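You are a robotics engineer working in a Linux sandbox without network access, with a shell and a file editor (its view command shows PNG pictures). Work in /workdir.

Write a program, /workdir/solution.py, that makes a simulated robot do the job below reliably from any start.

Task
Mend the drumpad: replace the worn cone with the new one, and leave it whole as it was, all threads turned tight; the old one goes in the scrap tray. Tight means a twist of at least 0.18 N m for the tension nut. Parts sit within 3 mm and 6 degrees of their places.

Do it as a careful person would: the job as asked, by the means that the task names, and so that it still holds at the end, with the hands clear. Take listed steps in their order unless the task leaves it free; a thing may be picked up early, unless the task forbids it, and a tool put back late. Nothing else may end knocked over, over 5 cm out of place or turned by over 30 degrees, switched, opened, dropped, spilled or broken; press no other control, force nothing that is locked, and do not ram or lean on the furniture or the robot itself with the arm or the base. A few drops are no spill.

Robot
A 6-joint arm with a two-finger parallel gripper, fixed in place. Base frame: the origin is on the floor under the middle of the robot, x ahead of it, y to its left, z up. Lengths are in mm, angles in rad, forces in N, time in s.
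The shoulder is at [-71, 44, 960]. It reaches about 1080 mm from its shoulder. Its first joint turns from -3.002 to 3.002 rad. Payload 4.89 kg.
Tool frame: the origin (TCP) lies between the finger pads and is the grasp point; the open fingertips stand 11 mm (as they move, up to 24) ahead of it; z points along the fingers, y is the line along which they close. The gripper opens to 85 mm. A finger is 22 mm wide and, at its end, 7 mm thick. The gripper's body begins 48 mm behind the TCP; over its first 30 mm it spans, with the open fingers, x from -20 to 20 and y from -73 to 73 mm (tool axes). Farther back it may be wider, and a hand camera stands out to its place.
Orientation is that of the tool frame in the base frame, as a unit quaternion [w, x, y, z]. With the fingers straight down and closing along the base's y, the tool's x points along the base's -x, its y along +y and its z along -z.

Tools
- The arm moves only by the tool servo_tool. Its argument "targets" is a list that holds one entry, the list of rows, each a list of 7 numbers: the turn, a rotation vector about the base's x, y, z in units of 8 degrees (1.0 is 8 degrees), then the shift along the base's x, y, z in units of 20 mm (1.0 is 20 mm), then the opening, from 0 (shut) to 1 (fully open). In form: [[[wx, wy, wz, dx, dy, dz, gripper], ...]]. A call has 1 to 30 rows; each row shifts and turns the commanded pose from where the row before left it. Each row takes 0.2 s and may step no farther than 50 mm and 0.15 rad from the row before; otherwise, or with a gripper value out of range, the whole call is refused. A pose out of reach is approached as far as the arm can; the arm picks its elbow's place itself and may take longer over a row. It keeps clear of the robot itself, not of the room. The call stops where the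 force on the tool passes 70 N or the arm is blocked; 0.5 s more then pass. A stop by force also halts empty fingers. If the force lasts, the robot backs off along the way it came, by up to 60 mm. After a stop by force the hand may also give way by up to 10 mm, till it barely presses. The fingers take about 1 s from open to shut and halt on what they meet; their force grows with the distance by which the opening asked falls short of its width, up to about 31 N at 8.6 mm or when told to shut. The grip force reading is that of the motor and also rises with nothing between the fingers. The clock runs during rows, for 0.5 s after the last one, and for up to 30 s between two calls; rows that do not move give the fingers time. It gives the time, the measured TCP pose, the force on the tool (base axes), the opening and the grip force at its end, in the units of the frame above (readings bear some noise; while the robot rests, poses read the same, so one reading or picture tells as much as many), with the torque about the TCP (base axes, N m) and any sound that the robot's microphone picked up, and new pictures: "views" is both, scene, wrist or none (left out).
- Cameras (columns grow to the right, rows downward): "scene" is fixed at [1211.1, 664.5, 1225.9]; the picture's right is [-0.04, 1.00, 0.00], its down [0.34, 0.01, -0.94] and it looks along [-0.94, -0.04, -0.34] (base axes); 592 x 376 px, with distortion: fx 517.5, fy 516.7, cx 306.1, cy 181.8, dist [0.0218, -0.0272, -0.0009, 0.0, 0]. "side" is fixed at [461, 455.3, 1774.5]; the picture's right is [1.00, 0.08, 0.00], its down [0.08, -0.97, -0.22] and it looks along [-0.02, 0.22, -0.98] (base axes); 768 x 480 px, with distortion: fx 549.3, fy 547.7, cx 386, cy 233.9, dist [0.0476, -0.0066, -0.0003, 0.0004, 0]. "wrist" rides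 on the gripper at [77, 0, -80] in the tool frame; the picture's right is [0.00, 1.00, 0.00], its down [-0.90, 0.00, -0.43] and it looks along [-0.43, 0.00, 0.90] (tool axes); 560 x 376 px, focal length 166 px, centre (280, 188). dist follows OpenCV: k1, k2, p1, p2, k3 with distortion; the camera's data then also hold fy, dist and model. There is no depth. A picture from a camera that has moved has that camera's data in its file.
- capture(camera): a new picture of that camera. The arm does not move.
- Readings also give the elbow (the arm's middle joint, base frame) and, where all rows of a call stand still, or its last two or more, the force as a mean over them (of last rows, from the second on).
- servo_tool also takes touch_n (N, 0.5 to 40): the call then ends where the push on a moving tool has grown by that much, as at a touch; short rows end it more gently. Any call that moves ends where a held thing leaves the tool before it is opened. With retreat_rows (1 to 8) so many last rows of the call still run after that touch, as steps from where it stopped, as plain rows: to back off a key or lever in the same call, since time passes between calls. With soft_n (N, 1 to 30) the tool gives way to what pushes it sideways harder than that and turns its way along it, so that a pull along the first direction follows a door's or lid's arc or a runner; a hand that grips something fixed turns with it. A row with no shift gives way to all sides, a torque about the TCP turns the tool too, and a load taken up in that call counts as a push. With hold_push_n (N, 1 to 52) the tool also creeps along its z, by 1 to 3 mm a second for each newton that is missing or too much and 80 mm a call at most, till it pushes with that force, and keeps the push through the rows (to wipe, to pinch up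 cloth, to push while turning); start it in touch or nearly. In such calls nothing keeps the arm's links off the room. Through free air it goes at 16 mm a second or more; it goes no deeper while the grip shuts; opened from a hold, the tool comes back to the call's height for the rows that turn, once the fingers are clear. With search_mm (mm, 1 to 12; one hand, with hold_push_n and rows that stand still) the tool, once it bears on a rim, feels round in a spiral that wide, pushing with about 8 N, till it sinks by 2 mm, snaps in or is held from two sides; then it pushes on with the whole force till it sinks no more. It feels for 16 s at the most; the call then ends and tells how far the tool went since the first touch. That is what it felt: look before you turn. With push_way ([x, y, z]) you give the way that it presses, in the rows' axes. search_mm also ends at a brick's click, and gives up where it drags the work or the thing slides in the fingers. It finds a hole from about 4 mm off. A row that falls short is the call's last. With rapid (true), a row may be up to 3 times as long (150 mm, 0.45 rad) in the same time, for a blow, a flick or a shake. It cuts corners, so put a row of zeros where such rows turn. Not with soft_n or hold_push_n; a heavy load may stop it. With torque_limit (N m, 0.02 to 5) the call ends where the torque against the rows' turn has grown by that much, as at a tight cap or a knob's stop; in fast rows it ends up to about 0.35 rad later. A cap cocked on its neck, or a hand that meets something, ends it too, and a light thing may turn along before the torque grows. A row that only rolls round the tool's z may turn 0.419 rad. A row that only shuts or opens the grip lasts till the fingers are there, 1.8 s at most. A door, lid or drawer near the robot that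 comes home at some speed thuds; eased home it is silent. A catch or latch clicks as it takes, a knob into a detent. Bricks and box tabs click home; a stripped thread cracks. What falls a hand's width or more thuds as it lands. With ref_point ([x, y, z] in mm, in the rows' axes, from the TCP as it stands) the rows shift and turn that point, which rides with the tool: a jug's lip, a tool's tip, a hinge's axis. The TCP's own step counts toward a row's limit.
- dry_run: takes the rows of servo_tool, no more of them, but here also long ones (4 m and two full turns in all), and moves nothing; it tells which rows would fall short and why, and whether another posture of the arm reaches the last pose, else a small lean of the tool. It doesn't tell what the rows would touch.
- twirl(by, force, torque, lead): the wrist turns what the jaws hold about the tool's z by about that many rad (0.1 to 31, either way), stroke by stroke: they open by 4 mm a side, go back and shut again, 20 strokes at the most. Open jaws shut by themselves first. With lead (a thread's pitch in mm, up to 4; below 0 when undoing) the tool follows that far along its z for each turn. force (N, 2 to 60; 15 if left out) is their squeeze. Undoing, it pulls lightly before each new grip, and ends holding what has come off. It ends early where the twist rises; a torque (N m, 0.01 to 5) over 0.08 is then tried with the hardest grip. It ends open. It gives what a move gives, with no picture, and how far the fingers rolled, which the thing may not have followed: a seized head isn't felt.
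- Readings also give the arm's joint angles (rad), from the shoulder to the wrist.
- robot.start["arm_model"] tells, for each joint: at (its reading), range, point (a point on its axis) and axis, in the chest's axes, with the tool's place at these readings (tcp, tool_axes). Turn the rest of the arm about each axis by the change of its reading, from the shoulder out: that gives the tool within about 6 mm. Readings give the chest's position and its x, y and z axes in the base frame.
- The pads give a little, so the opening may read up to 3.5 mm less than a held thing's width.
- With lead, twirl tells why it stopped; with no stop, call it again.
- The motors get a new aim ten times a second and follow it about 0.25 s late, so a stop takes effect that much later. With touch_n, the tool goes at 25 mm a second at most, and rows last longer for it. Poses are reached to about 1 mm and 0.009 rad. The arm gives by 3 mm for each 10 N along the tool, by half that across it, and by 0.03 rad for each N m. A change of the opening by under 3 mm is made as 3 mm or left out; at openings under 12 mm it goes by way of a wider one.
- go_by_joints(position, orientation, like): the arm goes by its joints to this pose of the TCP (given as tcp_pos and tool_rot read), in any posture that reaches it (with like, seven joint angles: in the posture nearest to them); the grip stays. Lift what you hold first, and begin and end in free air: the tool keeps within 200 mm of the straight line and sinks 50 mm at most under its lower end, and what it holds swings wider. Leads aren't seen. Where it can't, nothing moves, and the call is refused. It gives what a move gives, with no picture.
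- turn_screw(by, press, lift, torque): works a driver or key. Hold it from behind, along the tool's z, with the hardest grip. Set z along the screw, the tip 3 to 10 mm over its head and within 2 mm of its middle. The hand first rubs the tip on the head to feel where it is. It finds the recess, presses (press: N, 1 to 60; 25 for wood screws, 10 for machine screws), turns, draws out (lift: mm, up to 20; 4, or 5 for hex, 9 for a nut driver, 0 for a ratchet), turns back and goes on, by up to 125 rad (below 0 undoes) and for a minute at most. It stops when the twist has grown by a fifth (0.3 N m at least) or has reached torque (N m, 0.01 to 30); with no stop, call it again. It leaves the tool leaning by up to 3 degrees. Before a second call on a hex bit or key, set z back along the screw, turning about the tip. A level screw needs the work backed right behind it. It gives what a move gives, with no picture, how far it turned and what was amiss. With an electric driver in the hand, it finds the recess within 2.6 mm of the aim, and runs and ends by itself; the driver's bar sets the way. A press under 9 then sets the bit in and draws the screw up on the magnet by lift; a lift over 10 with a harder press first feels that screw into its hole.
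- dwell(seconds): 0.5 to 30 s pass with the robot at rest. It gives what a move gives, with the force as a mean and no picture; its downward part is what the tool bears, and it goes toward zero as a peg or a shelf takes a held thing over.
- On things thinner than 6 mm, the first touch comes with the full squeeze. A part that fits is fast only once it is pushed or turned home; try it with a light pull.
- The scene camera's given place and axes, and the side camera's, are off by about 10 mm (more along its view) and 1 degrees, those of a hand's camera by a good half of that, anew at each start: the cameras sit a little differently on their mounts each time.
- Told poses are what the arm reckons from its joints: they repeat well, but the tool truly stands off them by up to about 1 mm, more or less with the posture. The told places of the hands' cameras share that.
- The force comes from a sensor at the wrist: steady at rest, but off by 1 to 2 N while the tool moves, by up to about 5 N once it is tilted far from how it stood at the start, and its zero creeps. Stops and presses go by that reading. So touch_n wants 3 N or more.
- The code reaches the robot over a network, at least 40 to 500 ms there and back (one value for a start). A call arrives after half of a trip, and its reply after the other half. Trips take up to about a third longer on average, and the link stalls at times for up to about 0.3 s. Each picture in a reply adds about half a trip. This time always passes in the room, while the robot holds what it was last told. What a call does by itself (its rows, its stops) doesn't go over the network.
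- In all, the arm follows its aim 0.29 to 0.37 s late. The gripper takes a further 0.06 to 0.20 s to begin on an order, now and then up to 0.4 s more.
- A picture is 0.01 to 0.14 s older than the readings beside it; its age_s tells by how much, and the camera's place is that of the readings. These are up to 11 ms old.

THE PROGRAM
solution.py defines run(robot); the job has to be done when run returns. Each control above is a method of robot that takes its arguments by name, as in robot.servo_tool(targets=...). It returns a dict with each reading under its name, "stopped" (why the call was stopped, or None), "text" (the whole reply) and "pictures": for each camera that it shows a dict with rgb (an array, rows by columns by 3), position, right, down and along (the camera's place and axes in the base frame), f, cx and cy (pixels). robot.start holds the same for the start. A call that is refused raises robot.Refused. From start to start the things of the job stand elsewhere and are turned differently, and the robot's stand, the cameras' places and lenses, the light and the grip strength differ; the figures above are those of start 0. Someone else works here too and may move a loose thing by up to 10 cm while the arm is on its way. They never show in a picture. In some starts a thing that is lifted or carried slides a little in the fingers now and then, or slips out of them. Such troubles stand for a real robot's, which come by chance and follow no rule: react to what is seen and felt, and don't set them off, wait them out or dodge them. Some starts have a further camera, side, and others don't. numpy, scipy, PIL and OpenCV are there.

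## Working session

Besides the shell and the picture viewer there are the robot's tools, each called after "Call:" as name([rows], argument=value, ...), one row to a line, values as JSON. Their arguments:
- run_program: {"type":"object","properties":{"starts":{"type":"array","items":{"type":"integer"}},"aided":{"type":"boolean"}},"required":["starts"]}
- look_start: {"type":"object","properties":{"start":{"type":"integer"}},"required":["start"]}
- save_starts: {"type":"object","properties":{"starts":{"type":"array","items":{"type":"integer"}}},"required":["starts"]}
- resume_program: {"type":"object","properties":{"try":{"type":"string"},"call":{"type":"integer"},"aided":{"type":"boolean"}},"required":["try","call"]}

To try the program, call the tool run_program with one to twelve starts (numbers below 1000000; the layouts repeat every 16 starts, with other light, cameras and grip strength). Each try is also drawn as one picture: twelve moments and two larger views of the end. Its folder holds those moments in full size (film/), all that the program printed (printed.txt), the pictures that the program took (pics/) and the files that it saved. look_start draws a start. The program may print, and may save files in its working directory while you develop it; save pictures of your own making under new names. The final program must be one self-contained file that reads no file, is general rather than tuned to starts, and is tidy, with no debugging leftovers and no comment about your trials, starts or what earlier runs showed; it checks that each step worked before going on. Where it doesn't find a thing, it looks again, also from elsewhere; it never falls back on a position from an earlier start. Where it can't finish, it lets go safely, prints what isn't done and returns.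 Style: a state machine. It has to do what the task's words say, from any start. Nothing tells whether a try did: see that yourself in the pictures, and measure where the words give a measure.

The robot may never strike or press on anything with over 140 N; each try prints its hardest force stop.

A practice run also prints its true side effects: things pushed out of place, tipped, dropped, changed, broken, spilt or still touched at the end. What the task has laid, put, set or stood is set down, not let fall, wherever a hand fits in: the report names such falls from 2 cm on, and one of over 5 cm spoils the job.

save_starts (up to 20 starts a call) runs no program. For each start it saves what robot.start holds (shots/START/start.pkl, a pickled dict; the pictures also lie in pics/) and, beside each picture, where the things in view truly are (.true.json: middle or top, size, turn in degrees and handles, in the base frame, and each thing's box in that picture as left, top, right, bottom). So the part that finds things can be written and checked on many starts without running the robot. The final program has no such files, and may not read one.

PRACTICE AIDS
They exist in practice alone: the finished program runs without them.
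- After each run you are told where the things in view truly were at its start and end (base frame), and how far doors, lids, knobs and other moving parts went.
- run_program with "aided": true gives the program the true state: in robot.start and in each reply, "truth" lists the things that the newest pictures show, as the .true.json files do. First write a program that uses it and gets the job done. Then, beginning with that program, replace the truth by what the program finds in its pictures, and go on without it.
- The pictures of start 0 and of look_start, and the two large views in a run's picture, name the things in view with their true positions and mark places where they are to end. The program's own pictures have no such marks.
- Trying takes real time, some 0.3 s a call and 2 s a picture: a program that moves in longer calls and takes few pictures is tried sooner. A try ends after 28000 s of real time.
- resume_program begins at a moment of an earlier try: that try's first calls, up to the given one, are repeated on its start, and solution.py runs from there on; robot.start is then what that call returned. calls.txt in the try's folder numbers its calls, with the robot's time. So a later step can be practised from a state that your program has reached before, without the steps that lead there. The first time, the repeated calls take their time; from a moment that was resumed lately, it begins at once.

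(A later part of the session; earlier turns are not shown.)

```bash
cd /workdir && cat src/g_bench.py && sed -n 1,300p src/h_job.py
```

```text
# ---------------------------------------------------------------- the bench

def find_leaflet(views, centre, table, bearings):
    """The stud behind which the leaflet leans, the distance of its foot and its slant, by where the views agree."""
    across, heights = np.meshgrid(np.arange(-160, 161, 4.0), np.arange(24, 170, 4.0))

    def agreement(plane):
        back, foot, slant = plane
        depth = foot + slant * across + LEAFLET_LEAN * heights
        points = at(centre + across[..., None] * unit(back - np.pi / 2) + depth[..., None] * unit(back), table + heights)
        details = []
        for view in views:
            light = view.sample(view.light, points)
            detail = cv2.GaussianBlur(light, (0, 0), 1.0) - cv2.GaussianBlur(light, (0, 0), 3.0)
            details.append(np.clip(detail, -0.1, 0.1) * cv2.erode(view.sees(points).astype(np.uint8), np.ones((7, 7))))
        return np.mean(np.sum(details, 0) ** 2 - np.sum(np.square(details), 0))

    back, foot, slant = max(product(bearings, np.arange(112, 260, 7.0), (-0.06, 0.0, 0.06)), key=agreement)
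    return max(product([back], foot + np.arange(-6, 7, 2.0), slant + np.arange(-3, 4) * 0.02), key=agreement)


def find_edge(views, centre, table, way):
    """How far the table top goes on from the drum in one direction, as far as the views show."""
    along, outward = np.meshgrid(np.arange(-280, 281, 4.0), np.arange(130, 380, 2.0))
    points = at(centre + outward[..., None] * unit(way) + along[..., None] * unit(way + np.pi / 2), table)
    steps = []
    for view in views:
        colour, seen = cv2.GaussianBlur(np.log(view.sample(view.rgb, points) + 12), (1, 3), 0), view.sees(points)
        steps.append(np.where(seen[4:] & seen[:-4], length(colour[4:] - colour[:-4]), np.nan))
    strength = np.ma.median(np.ma.masked_invalid(np.hstack(steps)), axis=1).filled(0.0)
    return outward[2 + np.argmax(strength), 0] if strength.max() > max(0.1, 3 * np.median(strength)) else outward[-1, 0]


def hand_points(opening):
    """Points on the outside of the fingers, their links, the gripper's body and the camera, in the tool frame."""
    half, tip = opening / 2, fingertips(opening)
    sections = [(tip, 11, half + 7), (tip - 16, 11, half + 9), (tip - 30, 12, half + 12), (tip - 39, 19, half + 24),
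                (tip - 54, 20, half / 2 + 47), (-48, 20, 73), (-70, 20, 73)]
    fingers = [(x * thick, side * (half + (wide - half) * part), z) for z, thick, wide in sections
               for x in (-1, 0, 1) for side in (-1, 1) for part in (0, 0.5, 1)]
    ring = unit(all_round(12))
    body = [at(radius * ring, z) for radius, z in ((40, -62.0), (50, -74.0), (50, -100.0), (50, -130.0), (55, -190.0))]
    return np.vstack([fingers, *body,
                      at(CAMERA_PLACE[:2] + 16 * ring, -66.0), at(CAMERA_PLACE[:2] + 30 * ring, -86.0)])


class Bench:
    """The table, the drum's shell, the leaflet that leans behind it and the things whose places are known."""

    def __init__(self, fit, views):
        self.centre, self.table = fit.values[6:8].copy(), fit.values[8]
        self.back, self.foot, self.slant = find_leaflet(views, self.centre, self.table, fit.values[9] + THIRDS)
        self.left, self.front, self.right = (find_edge(views, self.centre, self.table, self.back + k * np.pi / 2) for k in (1, 2, 3))
        ring = circle(self.point(self.centre), np.array([[140.0], [160.0], [180.0]]), all_round(60))
        tints = [(np.log(view.sample(view.rgb, ring) + 12) - view.sample(view.light, ring)[..., None])[view.sees(ring)] for view in views]
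        self.cast = np.median(np.vstack(tints), axis=0)
        self.build()

    def build(self):
        centre, table, ways = self.centre, self.table, unit(self.back + THIRDS)
        self.frame = np.array([unit(self.back - np.pi / 2), unit(self.back)]).T
        self.studs = dict(zip(NUTS, centre + STUD_CIRCLE * ways))
        self.whole_head = Head("head", self.point(centre, MESH_HEIGHT), self.back)
        self.things, self.decoys = {}, []
        self.posts = {"cup": posts(centre, 21, table + CUP_TOP), "shell": np.vstack([
            posts(centre + 73 * unit(all_round(60)), 4, table + SHELL_TOP),
            posts([self.beside(x, -100) for x in (-18, 0, 18)], 16, table + 8),
            posts([self.beside(x, 0) for x in range(-60, 61, 12)], 12, table + CUP_FLOOR - 3),
            posts(centre + 86 * ways, 13, table + 46), posts(centre + STUD_CIRCLE * ways, 9, table + HEAD_FOOT),
            posts(centre + STUD_CIRCLE * ways, 4, table + STUD_TOP)])}

    def put(self, thing):
        self.things[thing.name], self.posts[thing.name] = thing, thing.posts()

    def remove(self, name):
        self.posts.pop(name, None)
        return self.things.pop(name, None)

    def shun(self, xy):
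        """Keeps things from being put at a place again."""
        self.posts["shunned"] = np.vstack([self.posts.get("shunned", np.empty((0, 4))), posts(xy[:2], 10, self.table + 5)])

    def taken(self, thing):
        """Whether another thing of the same kind, or what only looks like one, is known to be at a thing's place."""
        others = [*self.things.values(), *self.decoys]
        return any(type(other) is type(thing) and length(other.middle - thing.middle) < 15 for other in others)

    def on_stud(self, name, rise):
        return Nut(name).resting(self.point(self.studs[name], NUT_TOP - NUT_LENGTH + rise))

    def in_cup(self, cone):
        return cone.resting(self.point(self.centre, CUP_FLOOR))

    def point(self, xy, height=0.0):
        return at(xy, self.table + height)

    def beside(self, right, back):
        return self.centre + self.frame @ (right, back)

    def before_leaflet(self, points, height=0.0):
        x, y = np.moveaxis((points[..., :2] - self.centre) @ self.frame, -1, 0)
        return self.foot + self.slant * x + LEAFLET_LEAN * height - y

    def inset(self, points):
        """How far places lie inside the table's edges."""
        x, y = np.moveaxis((points[..., :2] - self.centre) @ self.frame, -1, 0)
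        return np.minimum(np.minimum(self.left + x, self.right - x), self.front + y)

    def gaps(self, points, skip=()):
        """How far each point in space is from the nearest thing."""
        others = np.vstack([posts(self.centre, 0, 0)] + [these for name, these in self.posts.items() if name not in skip])
        heights = points[:, 2] - self.table
        apart = cdist(points[:, :2], others[:, :2]) - others[:, 2]
        leaflet = np.maximum(0.89 * self.before_leaflet(points, heights), heights - LEAFLET_TOP)
        return np.minimum(np.maximum(apart, points[:, 2:] - others[:, 3]).min(1), leaflet)

    def floor(self, xy):
        """The point of whatever bears a small thing at a level place."""
        head, tray = self.things.get("head"), self.things.get("tray")
        if head and length(xy[:2] - head.middle[:2]) < RIM_RADIUS:
            return at(xy, head.middle[2])
        if length(xy[:2] - self.centre) < SHELL_RADIUS:
            return self.point(xy, CUP_FLOOR if length(xy[:2] - self.centre) < 16 else SHELL_FLOOR)
        return self.point(xy, TRAY_FLOOR if tray and tray.contains(self.point(xy)) else 0.0)

    def spots(self, radius, inset, skip=()):
        """Places on the table with the gap that a round thing would have to all else there."""
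        places = grid(self.centre, 330, 10.0).reshape(-1, 2)
        gaps = np.minimum(self.gaps(self.point(places), skip), length(places - self.centre) - SHELL_RADIUS) - radius
        free = (gaps > 4) & (self.inset(places) > inset)
        if "tray" in self.things:
            free &= length(places - self.things["tray"].middle[:2]) > TRAY_HALF
        return places[free], gaps[free]

    def bare(self, view):
        """The pixels that show the table top, but for things whose places aren't known."""
        points = view.on_level(np.moveaxis(np.indices(view.light.shape)[::-1], 0, -1), self.table)
        mask = (self.inset(points) > 7) & (self.before_leaflet(points) > 6) & (length(points[..., :2] - self.centre) > SHELL_RADIUS)
        for x, y, radius, top in np.vstack(list(self.posts.values())):
            mask &= ~view.cover(np.vstack([circle(at((x, y), z), radius + 4, all_round(8)) for z in (self.table, top + 2)]))
        if "tray" in self.things:
            mask &= ~view.cover(self.things["tray"].points())
        return mask

    def tinted(self, view, colour):
        red, green, blue = np.moveaxis(np.log(view.rgb + 12) - self.cast, 2, 0)
        return {"blue": (blue - red > 0.3) & (blue - green > 0.1),
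                "red": (red - green > 0.35) & (red - 2 * green + blue > 0.25),
                "ochre": (green - blue > 0.25) & (2 * green > red + blue)}[colour]

    def intruder(self, view, place):
        """A coloured thing that shows near a place at which the table should be bare, or None."""
        near = view.cover(circle(place, 70.0, all_round(16))) & self.bare(view) & (view.clear > 0)
        return next((thing for thing in self.things.values() if thing.colour and np.sum(self.tinted(view, thing.colour) & near) > 300), None)

    def leads(self, thing, views):
        """Places near which a thing may be, each with how far round it to look."""
        places = grid(self.centre, 400, 2.0)
        points = self.point(places, 18.0)
        if isinstance(thing, Head):
            signs = sum(ring_score(view, places, self.table + HOOP_TOP - HEAD_FOOT) for view in views)
        else:
            marks = [self.tinted(view, thing.colour) if thing.colour else length(view.edges) * self.bare(view) for view in views]
            signs = sum(view.sample(mark.astype(np.float32) * view.clear, points) for view, mark in zip(views, marks))
        signs = ndimage.gaussian_filter(signs * (self.inset(places) > 0) * (self.before_leaflet(places) > 0), 14 if isinstance(thing, Tray) else 4)
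        peaks = (signs == ndimage.maximum_filter(signs, 15)) & (signs > 0.15 * signs.max())
        found = [(self.floor(xy) if isinstance(thing, Piece) else self.point(xy), 20) for xy in places[peaks][np.argsort(-signs[peaks])][:6]]
        if isinstance(thing, Nut):
            found += [(self.floor(self.things[name].middle), half) for name, half in (("head", 66), ("tray", 36)) if name in self.things]
        return found


# ---------------------------------------------------------------- the job

class Job:
    """The state machine. Each state does one step, checks it and names the next state.

    An errand names a thing and the state that delivers it once it is in the hand. Trouble leads to the state
    "recover", which has the thing put aside or looked for, so that the errand can begin anew.
    """

    def __init__(self, robot):
        self.robot, self.arm = robot, Arm(robot)
        self.errands = [(name, "put_aside") for name in NUTS] + [("bench", "take_stock"), ("head", "park_head")]
        self.errands += [("worn cone", "scrap_cone"), ("new cone", "seat_cone"), ("head", "fit_head")]
        self.errands += [(name, "start_nut") for name in NUTS[::-1]] + [("bench", "take_stock")]
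        self.drum_leads, self.drum_foot, self.first_view = [], None, None
        self.mount, self.bench = np.zeros(6), None
        self.turns = dict.fromkeys(NUTS, 0.0)
        self.missing, self.just_found, self.vain_searches, self.failed_grips = {}, None, 0, []
        self.held, self.grasp = None, None
        self.pinch, self.head_aside = None, None

    # ------------------------------------------------------------ moving and looking

    def view(self):
        picture = self.robot.capture(camera="wrist")["pictures"]["wrist"]
        return View(picture, self.mount, self.arm.width)

    def over_table(self, place, axes, opening):
        """How far the hand stays above the table at a pose, apart from the fingers' ends."""
        hand = hand_points(opening)
        return place[2] + (hand[hand[:, 2] < -20] @ axes[2]).min() - self.bench.table - 6

    def room(self, place, axes, opening, skip=()):
        """How far the hand and the wrist are from the nearest thing at a pose."""
        bench, housings = self.bench, self.arm.housings(place, axes)
        wrist_room = np.minimum(bench.gaps(housings), np.maximum(housings[:, 2] - bench.table, -bench.inset(housings))) - 70
        return min(bench.gaps(place + hand_points(opening) @ axes.T, skip).min(), self.over_table(place, axes, opening), wrist_room.min())

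    def clear(self, place, axes):
        load_room = self.bench.gaps(self.load_at(place, axes).points()).min() if self.held else np.inf
        return load_room > 16 and self.room(place, axes, max(self.arm.width, self.arm.opening)) > 9

    def travel(self, goal, axes):
        """Goes up, across and down to a pose, and carries a load no higher than it has to."""
        arm = self.arm
        pivot = self.grasp[0] if self.held else np.zeros(3)
        stops = [(arm.aim, arm.aim_axes), (goal, axes)]
        if length(goal[:2] - arm.aim[:2]) > 6 or length(turn_between(arm.aim_axes, axes)) > 0.2:
            for z in self.bench.table + np.arange(CARRY_HEIGHT if self.held else TRAVEL_HEIGHT, SAFE_HEIGHT + 60, 10):
                tops = [(arm.within_reach(at(place, z), way) if place[2] < z else place, way) for place, way in stops]
                if all(self.clear(*pose) for pose in tops + arm.line(*tops, 12.0, pivot)):
                    break
            else:
                raise Trouble("the hand has no free way")
            stops[1:1] = [top for top, stop in zip(tops, stops) if top[0][2] > stop[0][2]]
        poses = []
        for start, end in zip(stops, stops[1:]):
            poses += arm.line(start, end, 35.0, pivot) + [end] * (0 if end is stops[-1] else 2)
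        arm.follow(poses)

    def look_from(self, xy, height, wrist):
        arm = self.arm
        arm.opening = arm.opening if self.held else 85.0
        axes = attitude(arm.heading_for(xy, wrist))
        place = arm.within_reach(self.bench.point(xy, height), axes)
        while not self.clear(place, axes) and place[2] < self.bench.table + SAFE_HEIGHT:
            place = arm.within_reach(place + at(-8 * unit(self.bench.back), 8.0), axes)
        self.travel(place, axes)
        return self.view()

    def look_round(self, xy, height, wrists=(-1.57, 1.57)):
        return [self.look_from(xy, height, wrist) for wrist in sorted(wrists, reverse=bool(self.arm.wrist > 0))]

    def confirm(self, thing, views, half):
        """A thing as the views show it close to its pose, or None."""
        seen, score = thing.adjusted(views, half, half / 16)
        self.note("confirm", thing.name, len(views), seen.middle - thing.middle, score)
        return seen if score > thing.FAINT and np.abs(seen.middle - thing.middle).max() < 0.9 * half else None

    def feel_top(self, top, span):
        """The height at which the shut fingers meet a thing's top, within a span of where it is expected."""
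        arm = self.arm
        arm.settle(top + UP * (fingertips(0) + span), arm.aim_axes, 1.0)
        touched = arm.feel(top[2] + fingertips(0) - span, 3.5, 1.2)
        z = arm.place[2] - fingertips(0)
        arm.move(arm.aim + UP * 30)
        if not touched:
            raise Trouble("the fingers feel nothing where something should be")
        return z

    # ------------------------------------------------------------ holding

    def load_at(self, place, axes):
        return self.held.posed(place + axes @ self.grasp[0], axes @ self.grasp[1])

    def hand_for(self, load):
        axes = load.axes @ self.grasp[1].T
        return load.middle - axes @ self.grasp[0], axes

    def hold(self, thing):
        self.bench.remove(thing.name)
        self.turns.pop(thing.name, None)
        self.held, self.grasp = thing, ((thing.middle - self.arm.place) @ self.arm.axes, self.arm.axes.T @ thing.axes)

    def check_grip(self):
        if not self.arm.holds():
            raise Trouble("the %s left the fingers" % self.held.name)

    def lower(self, place, axes, above):
        """Takes the open hand down to a grip from some way above it."""
        self.arm.settle(place + UP * above, axes)
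        if self.arm.feel(place[2], 6.0, 4.5):
            raise Trouble("the fingers met something on their way down")
        self.arm.trust_reading()
        self.arm.settle(place, axes, 0.6)

    def carry(self, load, above):
        """Takes the held thing to some way above a pose."""
        place, axes = self.hand_for(load)
        self.travel(self.arm.within_reach(place + UP * above, axes, 2.0), axes)
        self.check_grip()

    def set_down(self, load, above, below):
        """Lowers the held thing until it touches, and says how far above the expected height that was."""
        place, axes = self.hand_for(load)
        self.arm.settle(place + UP * above, axes, 0.4)
        touched = self.arm.feel(place[2] - below, 3.5, 1.2)
        if touched and self.arm.place[2] > place[2] + above - 1:
            touched = self.arm.feel(place[2] - below, 3.5, 1.2)
        self.note("down", load.name, touched, self.arm.place - place, self.arm.width)
        self.check_grip()
        if not touched:
            raise Trouble("nothing bears the %s" % self.held.name)
        return self.arm.place[2] - place[2]

    def release(self, thing, opening, rise):
        self.arm.grip(opening)
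        self.held = None
        self.bench.put(thing)
        self.arm.trust_reading()
        self.arm.move(self.arm.within_reach(self.arm.aim + UP * rise, self.arm.aim_axes, 2.0), step=15.0)

    # ------------------------------------------------------------ getting to know the bench

    def find_drum(self):
        arm = self.arm
        if not self.drum_leads:
            places = grid(arm.base, 1100, 4.0)
            cameras = [View(picture) for name, picture in self.robot.start["pictures"].items() if name != "wrist"]
            score = sum(ndimage.maximum_filter(ring_score(view, places, USUAL_TABLE + 73), 13) for view in cameras)
            score = ndimage.uniform_filter(score, 13) * (length(places - arm.base) > arm.STAND_RADIUS)
            for _ in range(4):
                self.drum_leads.append(peak(score, places)[0])
                score *= length(places - self.drum_leads[-1]) > 150
        near = self.drum_leads.pop(0)
        arm.opening = 85.0
        radius, z = max(length(arm.place[:2] - arm.base), 530.0), max(arm.place[2], USUAL_TABLE + SAFE_HEIGHT)
        arm.move(arm.within_reach(at(arm.place, z), arm.aim_axes))
        arm.move(arm.within_reach(at(arm.base + radius * unit(bearing(arm.place[:2] - arm.base)), z), arm.aim_axes))
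        stand = arm.base + min(radius, 750.0) * unit(bearing(near - arm.base))
        arm.swing(at(stand, z), attitude(arm.heading_for(stand, -np.pi / 2)))
        self.mount = np.zeros(6)
        self.first_view = self.view()
        middle, score = find_spot(self.first_view, near, USUAL_TABLE + MESH_HEIGHT, 140)
        if score < 0.3:
            raise Trouble("the drum is not in view")
        self.drum_leads.insert(0, middle)
        self.drum_foot = at(middle, USUAL_TABLE)
        return "measure_drum"

    def measure_drum(self):
        arm, foot = self.arm, self.drum_foot
        home = arm.homeward(foot)
        views = []
        for way, offset, height, wrist in ((0, 40, 320, -1.57), (0, 40, 320, 1.57), (1.57, 90, 205, 1.57),
                                           (0, -25, 160, 0.0), (-1.57, 90, 205, -1.57), (0, 60, 175, -2.6)):
            xy = foot[:2] + offset * unit(home + way)
            axes = attitude(arm.heading_for(xy, wrist))
            arm.move(arm.within_reach(at(xy, foot[2] + height), axes), axes)
            views.append(self.view())
        fit = DrumFit(views, foot)
        self.note("drum", fit.values, fit.support(0), fit.support(3, 4, 5))
        if fit.support(0) < 0.3 or fit.support(3, 4, 5) < 0.9:
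            raise Trouble("the drum's outline is not clear")
        top = min((ring[0] for ring in fit.rings(fit.values)[3:]), key=lambda top: length(top[:2] - arm.base))
        arm.opening = 0.0
        arm.move(top + UP * 60, attitude(arm.heading_for(top, -2.6)))
        fit.set_table(self.feel_top(top, 20.0) - NUT_TOP)
        self.mount = fit.values[:6]
        self.first_view.remount(self.mount)
        bench = self.bench = Bench(fit, [self.first_view] + views)
        self.note("bench", bench.table, bench.foot, bench.slant, bench.left, bench.front, bench.right)
        for thing in (bench.whole_head, bench.in_cup(Cone("worn cone", "ochre")), *(bench.on_stud(name, 0.0) for name in NUTS)):
            bench.put(thing)
        for thing in (Tray("tray", bench.point(bench.centre)), Cone("new cone", "blue").resting(bench.point(bench.centre))):
            found, score = self.sightings(thing, views[:2])[0]
            self.note("first", found.name, found.middle, score)
            bench.put(found)
            if score < thing.CLEAR:
                self.lose(found)
        return "choose"

    def sightings(self, thing, views):
        """Poses that a thing may have, each with its score, the best first."""
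        found = [thing.recognised(views, place, half) for place, half in self.bench.leads(thing, views)]
        return sorted([sighting for sighting in found if not self.bench.taken(sighting[0])] + [(thing, -1.0)], key=lambda sighting: -sighting[1])

    def look_past_known(self, xy, height, wrists):
        """Views without the outlines of the big things whose places are known."""
        views = self.look_round(xy, height, wrists)
        for view, thing in product(views, self.bench.things.values()):
            if not isinstance(thing, Piece):
                view.erase(thing.strokes(view))
        return views

    def search(self):
        """Looks for a missing thing, first where it was and then from other places, and takes a close look at what turns up."""
        bench, thing = self.bench, next(iter(self.missing.values()))
        for xy in (thing.middle[:2], bench.beside(-150, -20), bench.beside(20, -110), bench.beside(140, 30)):
            views = self.look_past_known(xy, SEARCH_HEIGHT - 30 * self.vain_searches, np.array([-1.57, 1.57]) + 0.5 * self.vain_searches)
            if thing.name in NUTS and max(bench.on_stud(thing.name, rise).fitted(views, 1)[1] for rise in (0, THREAD_LENGTH)) > 2 * thing.CLEAR:
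                self.turns[thing.name] = THREAD_LENGTH / PITCH
                return self.found(bench.on_stud(thing.name, THREAD_LENGTH))
            for rough, score in self.sightings(thing, views)[:2]:
                self.note("lead", rough.name, rough.middle, rough.tilt, score)
                if score > thing.CLEAR / 2:
                    place = bench.floor(rough.middle) if isinstance(thing, Piece) else bench.point(rough.middle)
                    found, score = rough.recognised(self.look_past_known(place, TRAVEL_HEIGHT, (-2.1, 0.0, 2.1)), place, 15)
                    self.note("close", found.middle, found.tilt, found.way, score)
                    if score > thing.CLEAR and not bench.taken(found):
                        return self.found(found)
        print("The %s is nowhere to be seen." % thing.name)
        bench.decoys, self.vain_searches = [], self.vain_searches + 1
        return "search" if self.vain_searches < 3 else "give_up"

    def take_stock(self):
        """Checks that the loose things on the table are still where they were left."""
        bench = self.bench
        loose = [thing for thing in bench.things.values() if length(thing.middle[:2] - bench.centre) > SHELL_RADIUS and thing.name not in self.turns]
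        views = self.look_round(np.mean([thing.middle for thing in loose], axis=0), SEARCH_HEIGHT)
        for thing in loose:
            if not self.confirm(thing, views, 6):
                self.lose(thing)
        return self.done()

    # ------------------------------------------------------------ keeping track

    def lose(self, thing):
        self.bench.remove(thing.name)
        self.turns.pop(thing.name, None)
        self.missing[thing.name] = thing
        return "choose"

    def found(self, thing):
        del self.missing[thing.name]
        self.bench.put(thing)
        self.just_found, self.vain_searches = thing.name, 0
        return "choose"

    def done(self):
        del self.errands[0]
        return "choose"

    def scrapped(self):
        return self.bench.things["tray"].contains(self.bench.things["worn cone"].middle)

    def choose(self):
        if self.missing:
            return "search"
        if not self.errands:
            if self.scrapped():
                return "withdraw"
            self.errands.append(("worn cone", "scrap_cone"))
        name, delivery = self.errands[0]
        if self.held or name == "bench":
            return delivery
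        if name == "head":
            return "make_room" if delivery == "park_head" else "take_head"
        if name in self.turns:
            return "undo_nut" if delivery == "put_aside" else "drive_nut"
        if delivery == "scrap_cone" and self.scrapped():
            return self.done()
        if self.bench.things[name].resting_tilt() and delivery != "put_aside":
            self.errands.insert(0, (name, "put_aside"))
        return "take_piece"

    # ------------------------------------------------------------ loose nuts and cones

    def grips(self, piece, best_lean=None):
        """Poses of the hand that can take a piece, each with its merit and with the piece as the hand sees it."""
        arm, bench = self.arm, self.bench
        height, between_pads, _, leans = piece.HOLDS[piece.resting_tilt()]
        leans = (best_lean, *leans) if best_lean else leans
        in_cup = length(piece.middle[:2] - bench.centre) < 5 and piece.middle[2] < bench.table + HEAD_FOOT
        target = piece.point(height) + UP * (4.5 if in_cup else 0.0)
        headings = piece.way + np.array([np.pi, 0.0]) if piece.lies() else arm.heading_for(target, np.arange(-14, 15) * 0.2)
        for lean, (index, heading) in product(leans, enumerate(headings)):
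            backward = piece.lies() and index > 0
```

```bash
cd /workdir && sed -n 300,720p src/h_job.py
```

```text
            backward = piece.lies() and index > 0
            axes = leaning(heading, lean)
            place = target - axes @ between_pads
            if not (backward and lean < -0.4) and arm.reaches(place, axes, 45):
                room = self.room(place, axes, piece.OPENING, (piece.name, "cup") if in_cup else (piece.name,))
                merit = min(room, 14) - 14 * abs(lean - leans[0]) - 5 * backward - 0.2 * abs(arm.wrist_for(place, axes) - arm.wrist)
                merit -= 25 * sum(length(place - pose[0]) < 15 and length(turn_between(axes, pose[1])) < 0.3 for pose in self.failed_grips)
                if room > -3:
                    way = piece.way if piece.lies() else heading
                    yield merit, place, axes, piece.posed(piece.middle, turn(UP * (way - piece.way)) @ piece.axes)

    def take_piece(self):
        arm, (name, delivery) = self.arm, self.errands[0]
        grips = list(self.grips(self.bench.things[name], self.stroke(name)[0] if delivery == "start_nut" else None))
        if not grips:
            raise Trouble("the hand has no room at the %s" % name)
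        merit, place, axes, piece = max(grips, key=lambda grip: grip[0])
        self.note("grip", name, merit, lean_of(axes), piece.tilt)
        above = piece.points()[:, 2].max() + 6 - (place + hand_points(piece.OPENING) @ axes.T)[:, 2].min()
        arm.opening = piece.OPENING
        self.travel(place + UP * above, axes)
        arm.settle(place + UP * above, axes, 1.0)
        if name != self.just_found:
            seen = self.confirm(piece, [self.view()], 4)
            if not seen:
                return self.lose(piece)
            place, piece = place + (seen.middle - piece.middle) / 2, piece.posed((seen.middle + piece.middle) / 2, piece.axes)
        self.just_found = None
        self.failed_grips.append((place, axes))
        self.lower(place, axes, above)
        arm.grip(piece.SQUEEZE)
        if not arm.holds():
            self.bench.decoys.append(piece)
        if not arm.holds() or abs(arm.width - piece.HOLDS[piece.resting_tilt()][2]) > 4.5:
            raise Trouble("the grip on the %s reads %.1f mm" % (name, arm.width))
        self.failed_grips, self.bench.decoys = [], []
        self.hold(piece.posed(piece.middle - arm.axes[:, 1] * ((piece.middle - arm.place) @ arm.axes[:, 1]), piece.axes))
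        arm.move(arm.aim + UP * 14, step=7.0)
        self.check_grip()
        return delivery

    def ways_to_put(self, place, tilt, least_room, skip=()):
        """Poses in which the held piece can be let go at a place, the best first."""
        ways = []
        for way in all_round(30):
            load = self.held.resting(place, tilt, way)
            pose = self.hand_for(load)
            room = self.room(*pose, self.held.OPENING, skip) if self.arm.reaches(*pose, 50) else -np.inf
            if room > least_room:
                ways.append((0.5 * abs(self.arm.wrist_for(*pose) - self.arm.wrist) - min(room, 16), load))
        return [load for _, load in sorted(ways, key=lambda way: way[0])]

    def upright_at(self, place, skip=()):
        ways = self.ways_to_put(place, 0.0, -3, skip)
        if not ways:
            raise Trouble("the hand has no room to put the %s" % self.held.name)
        return ways[0]

    def spot_aside(self):
        """The pose in which to let the held piece go on the table, and the pose in which it comes to rest there.

        The piece ends upright if this grip allows it, and else so that the next grip gets further.
        """
        bench, piece = self.bench, self.held
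        places, gaps = bench.spots(18, 32)
        cost = length(places - self.arm.place[:2]) / 8 - np.minimum(gaps, 36) - np.minimum(bench.inset(places), 70) / 3
        if ("head", "park_head") in self.errands:
            self.head_aside = self.head_aside or self.plan_head()
            cost += 100 * (length(places - self.head_aside.middle[:2]) < 150)
        for tilt in [tilt for tilt in piece.LET_GO_TILTS if tilt < piece.tilt - 0.3] + [piece.resting_tilt()]:
            if self.over_table(*self.hand_for(piece.resting(bench.point(bench.centre), tilt)), piece.OPENING) > 8:
                for xy in places[np.argsort(cost)][:300:2]:
                    for load in self.ways_to_put(bench.point(xy), tilt, 8)[:6]:
                        at_rest = load.resting(bench.point(xy), load.resting_tilt(), load.way)
                        if not load.resting_tilt() or any(grip[0] > 9 for grip in self.grips(at_rest)):
                            return load, at_rest
        raise Trouble("the table has no room for the %s" % piece.name)

    def put_aside(self):
        load, at_rest = self.spot_aside()
        self.note("aside", load.name, (load.middle[:2] - self.bench.centre) @ self.bench.frame, load.tilt, lean_of(self.hand_for(load)[1]))
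        self.carry(load, 28.0)
        intruder = self.bench.intruder(self.view(), self.bench.point(load.middle))
        self.note("intruder", intruder and intruder.name)
        if intruder:
            self.lose(intruder)
            raise Trouble("the %s has been moved" % intruder.name)
        self.set_down(load, 16.0, 8.0)
        self.release(at_rest, load.OPENING, 45.0)
        seen = self.confirm(at_rest, [self.view()], 8)
        if seen:
            self.bench.put(seen)
        else:
            self.lose(at_rest)
        return "choose" if at_rest.resting_tilt() else self.done()

    def scrap_cone(self):
        tray = self.bench.things["tray"]
        load = self.upright_at(tray.middle + UP * TRAY_FLOOR)
        self.carry(load, 60.0)
        if not self.confirm(tray, [self.view()], 8) and self.just_found != "tray":
            return self.lose(tray)
        self.just_found = None
        if self.set_down(load, 34.0, 8.0) > 16:
            raise Trouble("something is in the cone's way")
        self.release(load, load.OPENING, 55.0)
        return self.done() if self.confirm(load, [self.view()], 8) else self.lose(load)

    def seat_cone(self):
        arm, bench = self.arm, self.bench
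        load = self.upright_at(bench.point(bench.centre, CUP_FLOOR), ("cup",))
        self.carry(load, 40.0)
        for offset in ((0, 0), *(2.0 * unit(load.way + all_round(4)[[0, 2, 1, 3]]))):
            if self.set_down(load.posed(load.middle + at(offset, 0.0), load.axes), 18.0, 6.0) < 6:
                break
            arm.move(arm.aim + UP * 8)
        else:
            raise Trouble("the cone does not go into its cup")
        self.release(load, load.OPENING, 42.0)
        tip = load.point(2 * load.half)
        arm.opening = 0.0
        self.travel(tip + UP * 45, attitude(arm.heading_for(tip, arm.wrist)))
        high_by = self.feel_top(tip, 12.0) - tip[2]
        self.note("cone top", high_by)
        if abs(high_by) > 2.5:
            raise Trouble("the cone does not sit in its cup")
        return self.done()

    # ------------------------------------------------------------ nuts on their studs

    def turning_pose(self, name, lean, wrist):
        place = self.bench.point(self.bench.studs[name], TURNING_HEIGHT)
        return place, leaning(self.arm.heading_for(place, wrist), lean)

    def stroke(self, name, leans=(0.0, 0.14, 0.2, 0.28, 0.36)):
        """The lean and the range of the last joint with which a nut is turned fastest."""
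        wrists, plans = np.arange(-20, 21) * 0.1425, []
        for lean in leans:
            poses = [self.turning_pose(name, lean, wrist) for wrist in wrists]
            fine = [self.arm.reaches(*pose, 16) and self.room(*pose, TURNING_OPENING, (name, "head", "shell")) > 9 for pose in poses]
            for (run,) in ndimage.find_objects(ndimage.label(fine)[0]):
                low, high = wrists[run][[0, -1]]
                plans.append(((high - low) / (3 + (high - low) * (2.8 if lean else 1.0)) - 0.1 * abs(lean), lean, low, high))
        if not plans or max(plans)[0] < 0.1:
            raise Trouble("the hand can't turn at the %s" % name)
        return max(plans)[1:]

    def reach_nut(self, name, lean, wrist):
        """Puts the open fingers round a nut, with the last joint at an angle."""
        arm = self.arm
        place, axes = self.turning_pose(name, lean, wrist)
        if length(arm.place - place) < 8 and abs(lean_of(arm.axes) - lean) < 0.04:
            arm.roll(wrist - arm.wrist, place[2] - arm.aim[2], first=[arm.grip_row(TURNING_OPENING)])
            if arm.stopped:
                raise Trouble("the hand can't turn back")
            arm.trust_reading()
            if length((arm.place - place) * (1, 1, 0.4)) > 0.6 or length(split(arm.axes)[1] - split(axes)[1]) > 0.012:
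                arm.settle(place, axes)
        else:
            arm.grip(max(arm.width, TURNING_OPENING))
            arm.opening = TURNING_OPENING
            self.travel(arm.within_reach(place + UP * 30, axes, 2.0), axes)
            self.lower(place, axes, 20.0 + self.turns[name] * PITCH)

    def twist_nut(self, name, wrist, torque_limit):
        """Grips a nut and turns it along its thread until the last joint is at an angle; says whether it went all the way."""
        arm, start = self.arm, self.arm.wrist
        first = [arm.grip_row(0.0)] + [arm.row(-UP * 0.8)] * int(wrist > start)
        ran = arm.roll(wrist - start, (start - wrist) / TAU * PITCH, first=first, torque_limit=torque_limit)
        if abs(arm.width - 2 * NUT_RADIUS) > 3:
            raise Trouble("the grip on the %s reads %.1f mm" % (name, arm.width))
        self.turns[name] += (start - arm.wrist) / TAU
        return ran

    def undo_nut(self):
        arm, name = self.arm, self.errands[0][0]
        lean, low, high = self.stroke(name)
        self.note("stroke", name, lean, low, high)
        while self.turns[name] * PITCH < 2.2 * THREAD_LENGTH:
            self.reach_nut(name, lean, high)
            if not self.twist_nut(name, low, 1.0):
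                raise Trouble("the %s does not turn" % name)
            z = arm.place[2]
            if self.turns[name] * PITCH > THREAD_LENGTH - 0.1 and not arm.feel(z + 6, 6.0, 1.2):
                self.hold(self.bench.on_stud(name, THREAD_LENGTH + arm.place[2] - z))
                arm.feel(z + 16, 12.0, 2.5)
                self.check_grip()
                return "put_aside"
        raise Trouble("the %s does not come off" % name)

    def start_nut(self):
        arm, name = self.arm, self.held.name
        lean = round(lean_of(self.hand_for(self.held)[1]), 2)
        lean, low, high = self.stroke(name, (lean if abs(lean) > 0.05 else 0.0,))
        axes = self.turning_pose(name, lean, low)[1]
        load = self.bench.on_stud(name, THREAD_LENGTH)
        load = load.posed(load.middle, axes @ self.grasp[1])
        self.carry(load, 24.0)
        if self.set_down(load, 16.0, 5.0) > 4:
            arm.send([arm.row()] * 5, hold_push_n=8, search_mm=4, push_way=(-UP).tolist())
            self.note("searched", arm.place - self.hand_for(load)[0])
            self.check_grip()
            if arm.place[2] - self.hand_for(load)[0][2] > 4:
                raise Trouble("the %s does not find its stud" % name)
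        self.held, self.turns[name] = None, THREAD_LENGTH / PITCH
        self.bench.put(load)
        self.twist_nut(name, min(arm.wrist + 1.3, high), 0.1)
        return "drive_nut"

    def drive_nut(self):
        name = self.errands[0][0]
        lean, low, high = self.stroke(name)
        while self.turns[name] > -2.5:
            self.reach_nut(name, lean, low)
            if not self.twist_nut(name, high, 0.1):
                self.note("seated", self.turns[name], self.arm.twist)
                if self.turns[name] < 1:
                    return "tighten_nut"
                print("The %s binds before its seat and comes off again." % name)
                self.errands.insert(0, (name, "put_aside"))
                return "choose"
        raise Trouble("the %s does not reach its seat" % name)

    def tighten_nut(self):
        arm, name = self.arm, self.errands[0][0]
        lean, low, high = self.stroke(name)
        self.reach_nut(name, lean, np.clip(arm.wrist - 0.3, low, max(low, high - 1.2)))
        arm.rest()
        idle, start = arm.twist, arm.wrist
        arm.grip(0.0)
        while abs(arm.twist - idle) < TIGHT:
            if arm.wrist > min(start + 1.2, high):
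                self.turns[name] -= (arm.wrist - start) / TAU
                return "drive_nut"
            if not arm.roll(np.clip((TIGHT + 0.03 - abs(arm.twist - idle)) / 1.3, 0.04, 0.14), pace=0.07):
                raise Trouble("the hand is stopped at the %s" % name)
            self.note("twist", arm.wrist, arm.twist - idle)
        self.turns[name] = 0.0
        self.release(self.bench.on_stud(name, 0.0), TURNING_OPENING, 22.0)
        return self.done()

    # ------------------------------------------------------------ the hoop and the head

    def pinch_room(self, head, pinch, skip=()):
        place, axes = head.pinch_pose(pinch)
        if abs(self.arm.wrist_for(place, axes)) > 2.7 or not self.arm.reaches(place, axes, self.bench.table + TRAVEL_HEIGHT - place[2]):
            return -np.inf
        return self.room(place, axes, PINCH_OPENING, ("head", *self.turns, *skip))

    def best_pinch(self, head):
        """The place on the hoop at which the hand has room both where the head is and on the drum."""
        def merit(pinch):
            spare = self.arm.reach_left(*self.bench.whole_head.pinch_pose(pinch))
            return min(self.pinch_room(head, pinch), self.pinch_room(self.bench.whole_head, pinch), 8) + spare / 100

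        pinch = max(product(range(3), (-1, 1)), key=merit)
        if merit(pinch) < 0:
            raise Trouble("the hand has no room at the hoop")
        return pinch

    def plan_head(self):
        """The pose in which the head is laid aside: at a free place, or else at one that small pieces can be cleared from."""
        bench = self.bench
        pinch = self.pinch if self.held and self.held.name == "head" else self.best_pinch(bench.things["head"])
        for skip in (("head",), ("head", "new cone", *NUTS)):
            places, gaps = bench.spots(HOOP_RADIUS, 50, skip)
            cost = length(places - bench.centre) / 15 - np.minimum(gaps, 25) - np.minimum(bench.inset(places), 105) / 4
            for xy, change in product(places[np.argsort(cost)], sorted(np.arange(-12, 12) * TAU / 24, key=abs)):
                head = Head("head", bench.point(xy, MESH_HEIGHT - HEAD_FOOT), bench.back + change)
                if self.pinch_room(head, pinch, skip) > 12 and bench.gaps(head.ears(), skip).min() > 22:
                    return head
        raise Trouble("the table has no room for the head")

    def make_room(self):
        self.head_aside = self.plan_head()
        in_way = [name for name, thing in self.bench.things.items() if isinstance(thing, Piece) and self.head_aside.covers(thing)]
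        self.note("head aside", (self.head_aside.middle[:2] - self.bench.centre) @ self.bench.frame, str(in_way))
        self.errands[:0] = [(name, "put_aside") for name in in_way]
        return "choose" if in_way else "take_head"

    def see_held_head(self):
        """Measures how hoop and head hang in the hand."""
        arm, views = self.arm, [self.view()]
        load, pads = self.load_at(arm.place, arm.axes), arm.place + arm.axes[:, 2] * 18
        sags = [turn(arm.axes @ (x, y, 0.0)) for x in np.arange(-6, 7) * 0.03 for y in (-0.1, -0.05, 0.0, 0.05, 0.1)]
        rough = max((load.posed(pads + sag @ (load.middle - pads), sag @ load.axes) for sag in sags), key=lambda head: head.match(views)[0])
        seen, support = rough.fitted(views, [4, 4, 4, 0.06, 0.06, 0.02], 0.08)
        self.note("held head", seen.middle - load.middle, turn_between(load.axes, rough.axes), turn_between(load.axes, seen.axes), support, seen.match(views))
        if support < seen.CLEAR:
            raise Trouble("the head is not clearly seen in the hand")
        self.hold(seen)

    def take_head(self):
        arm, head = self.arm, self.bench.things["head"]
        self.pinch = self.best_pinch(head)
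        place, axes = head.pinch_pose(self.pinch)
        arm.opening = PINCH_OPENING
        self.travel(place + UP * 24, axes)
        views = [self.view()]
        seen, support = head.adjusted(views, 8, 1.0)[0].fitted(views, [4, 4, 0.3, 0.003, 0.003, 0.1], 0.15)
        self.note("head seen", seen.middle - head.middle, seen.way - head.way, support, seen.match(views))
        if support < head.CLEAR:
            return self.lose(head)
        place, axes = seen.pinch_pose(self.pinch)
        self.lower(place, axes, 16.0)
        arm.grip(0.0)
        if not 7.8 < arm.width < 12.5:
            raise Trouble("the grip on the hoop and the head reads %.1f mm" % arm.width)
        self.hold(seen)
        if arm.feel(place[2] + 36, 14.0, 3.0):
            raise Trouble("the hoop sticks")
        self.check_grip()
        self.see_held_head()
        arm.move(*self.hand_for(Head("head", seen.middle + UP * 42, seen.way)), step=6.0)
        self.see_held_head()
        return self.errands[0][1]

    def park_head(self):
        load = self.plan_head()
        self.carry(load, 30.0)
        if self.set_down(load, 22.0, 14.0) > 14:
            raise Trouble("something is in the head's way")
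        self.release(load, PINCH_OPENING, 30.0)
        views = [self.view()]
        seen, support = load.adjusted(views, 12, 1.0)[0].fitted(views, [4, 4, 0.3, 0.003, 0.003, 0.1], 0.15)
        self.note("head seen", seen.middle - load.middle, seen.way - load.way, support, seen.match(views))
        if support < seen.CLEAR:
            self.lose(load)
        else:
            self.bench.put(seen)
        return self.done()

    def fit_head(self):
        arm, seat = self.arm, self.bench.whole_head
        for swivel in (0.0, 0.011, -0.011, 0.0, 0.022, -0.022):
            self.carry(seat, 42.0)
            self.see_held_head()
            ear = seat.ears()[self.pinch[0]]
            if self.set_down(Head("head", ear + turn(UP * swivel) @ (seat.middle - ear), seat.way + swivel), 27.0, 6.0) < 3:
                break
        else:
            raise Trouble("the hoop does not go on")
        self.release(seat, PINCH_OPENING, 30.0)
        seen, support = seat.fitted([self.look_from(seat.middle, TRAVEL_HEIGHT, arm.wrist)], [4, 4, 4, 0.05, 0.05, 0.02], 0.08)
        self.note("head seated", seen.middle - seat.middle, turn_between(seat.axes, seen.axes), support)
        if support < seat.CLEAR:
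            return self.lose(seat)
        if length(seen.middle - seat.middle) > 3.5 or length(turn_between(seat.axes, seen.axes)) > 0.045:
            self.bench.put(seen)
            return "take_head"
        return self.done()

    # ------------------------------------------------------------ trouble and the end

    def free_hand(self):
        """Opens the fingers unless they carry something, and backs off upward."""
        arm = self.arm
        arm.rest()
        if not (self.held and arm.holds()):
            arm.grip(max(arm.width + 14, arm.opening))
        arm.feel(arm.place[2] + 28, 15.0, 4.0)

    def recover(self):
        arm, held = self.arm, self.held
        if held and arm.holds() and self.errands[0][1] in ("put_aside", "park_head"):
            self.bench.shun(self.load_at(arm.place, arm.axes).middle)
        self.free_hand()
        if self.bench is None:
            return "find_drum"
        if held and arm.holds():
            errand = held.name, "park_head" if held.name == "head" else "put_aside"
            self.errands[:0] = [errand] * (self.errands[0] != errand)
        elif held:
            self.lose(self.load_at(arm.place, arm.axes))
            self.held = None
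        elif not self.missing and self.errands and self.errands[0][0] in self.bench.things:
            self.lose(self.bench.things[self.errands[0][0]])
            self.errands.insert(0, ("bench", "take_stock"))
        return "choose"

    def give_up(self):
        """Says what is left to do, sets what the hand holds down on whatever is under it, and backs off."""
        print("Not done:", "; ".join("%s: %s" % (name, delivery.replace("_", " ")) for name, delivery in self.errands))
        with suppress(Trouble, self.robot.Refused):
            if self.held and self.arm.holds():
                self.arm.feel(self.bench.table + 15, 4.0, 3.0)
            self.held = None
            self.free_hand()

    def withdraw(self):
        self.look_from(self.bench.beside(-60, -80), SAFE_HEIGHT, 0.0)
        print("The drumpad is mended.")

    def note(self, *what):
        print(*what)

    def work(self, state="find_drum"):
        steps = troubles = 0
        while state:
            steps += 1
            if steps > MOST_STEPS or troubles > MOST_TROUBLES:
                state = "give_up"
            try:
                state = getattr(self, state)()
            except (Trouble, ValueError, self.robot.Refused) as trouble:
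                print("Trouble in %s: %s." % (state, trouble))
                state, troubles = "recover", troubles + 1


def run(robot):
    Job(robot).work()
```

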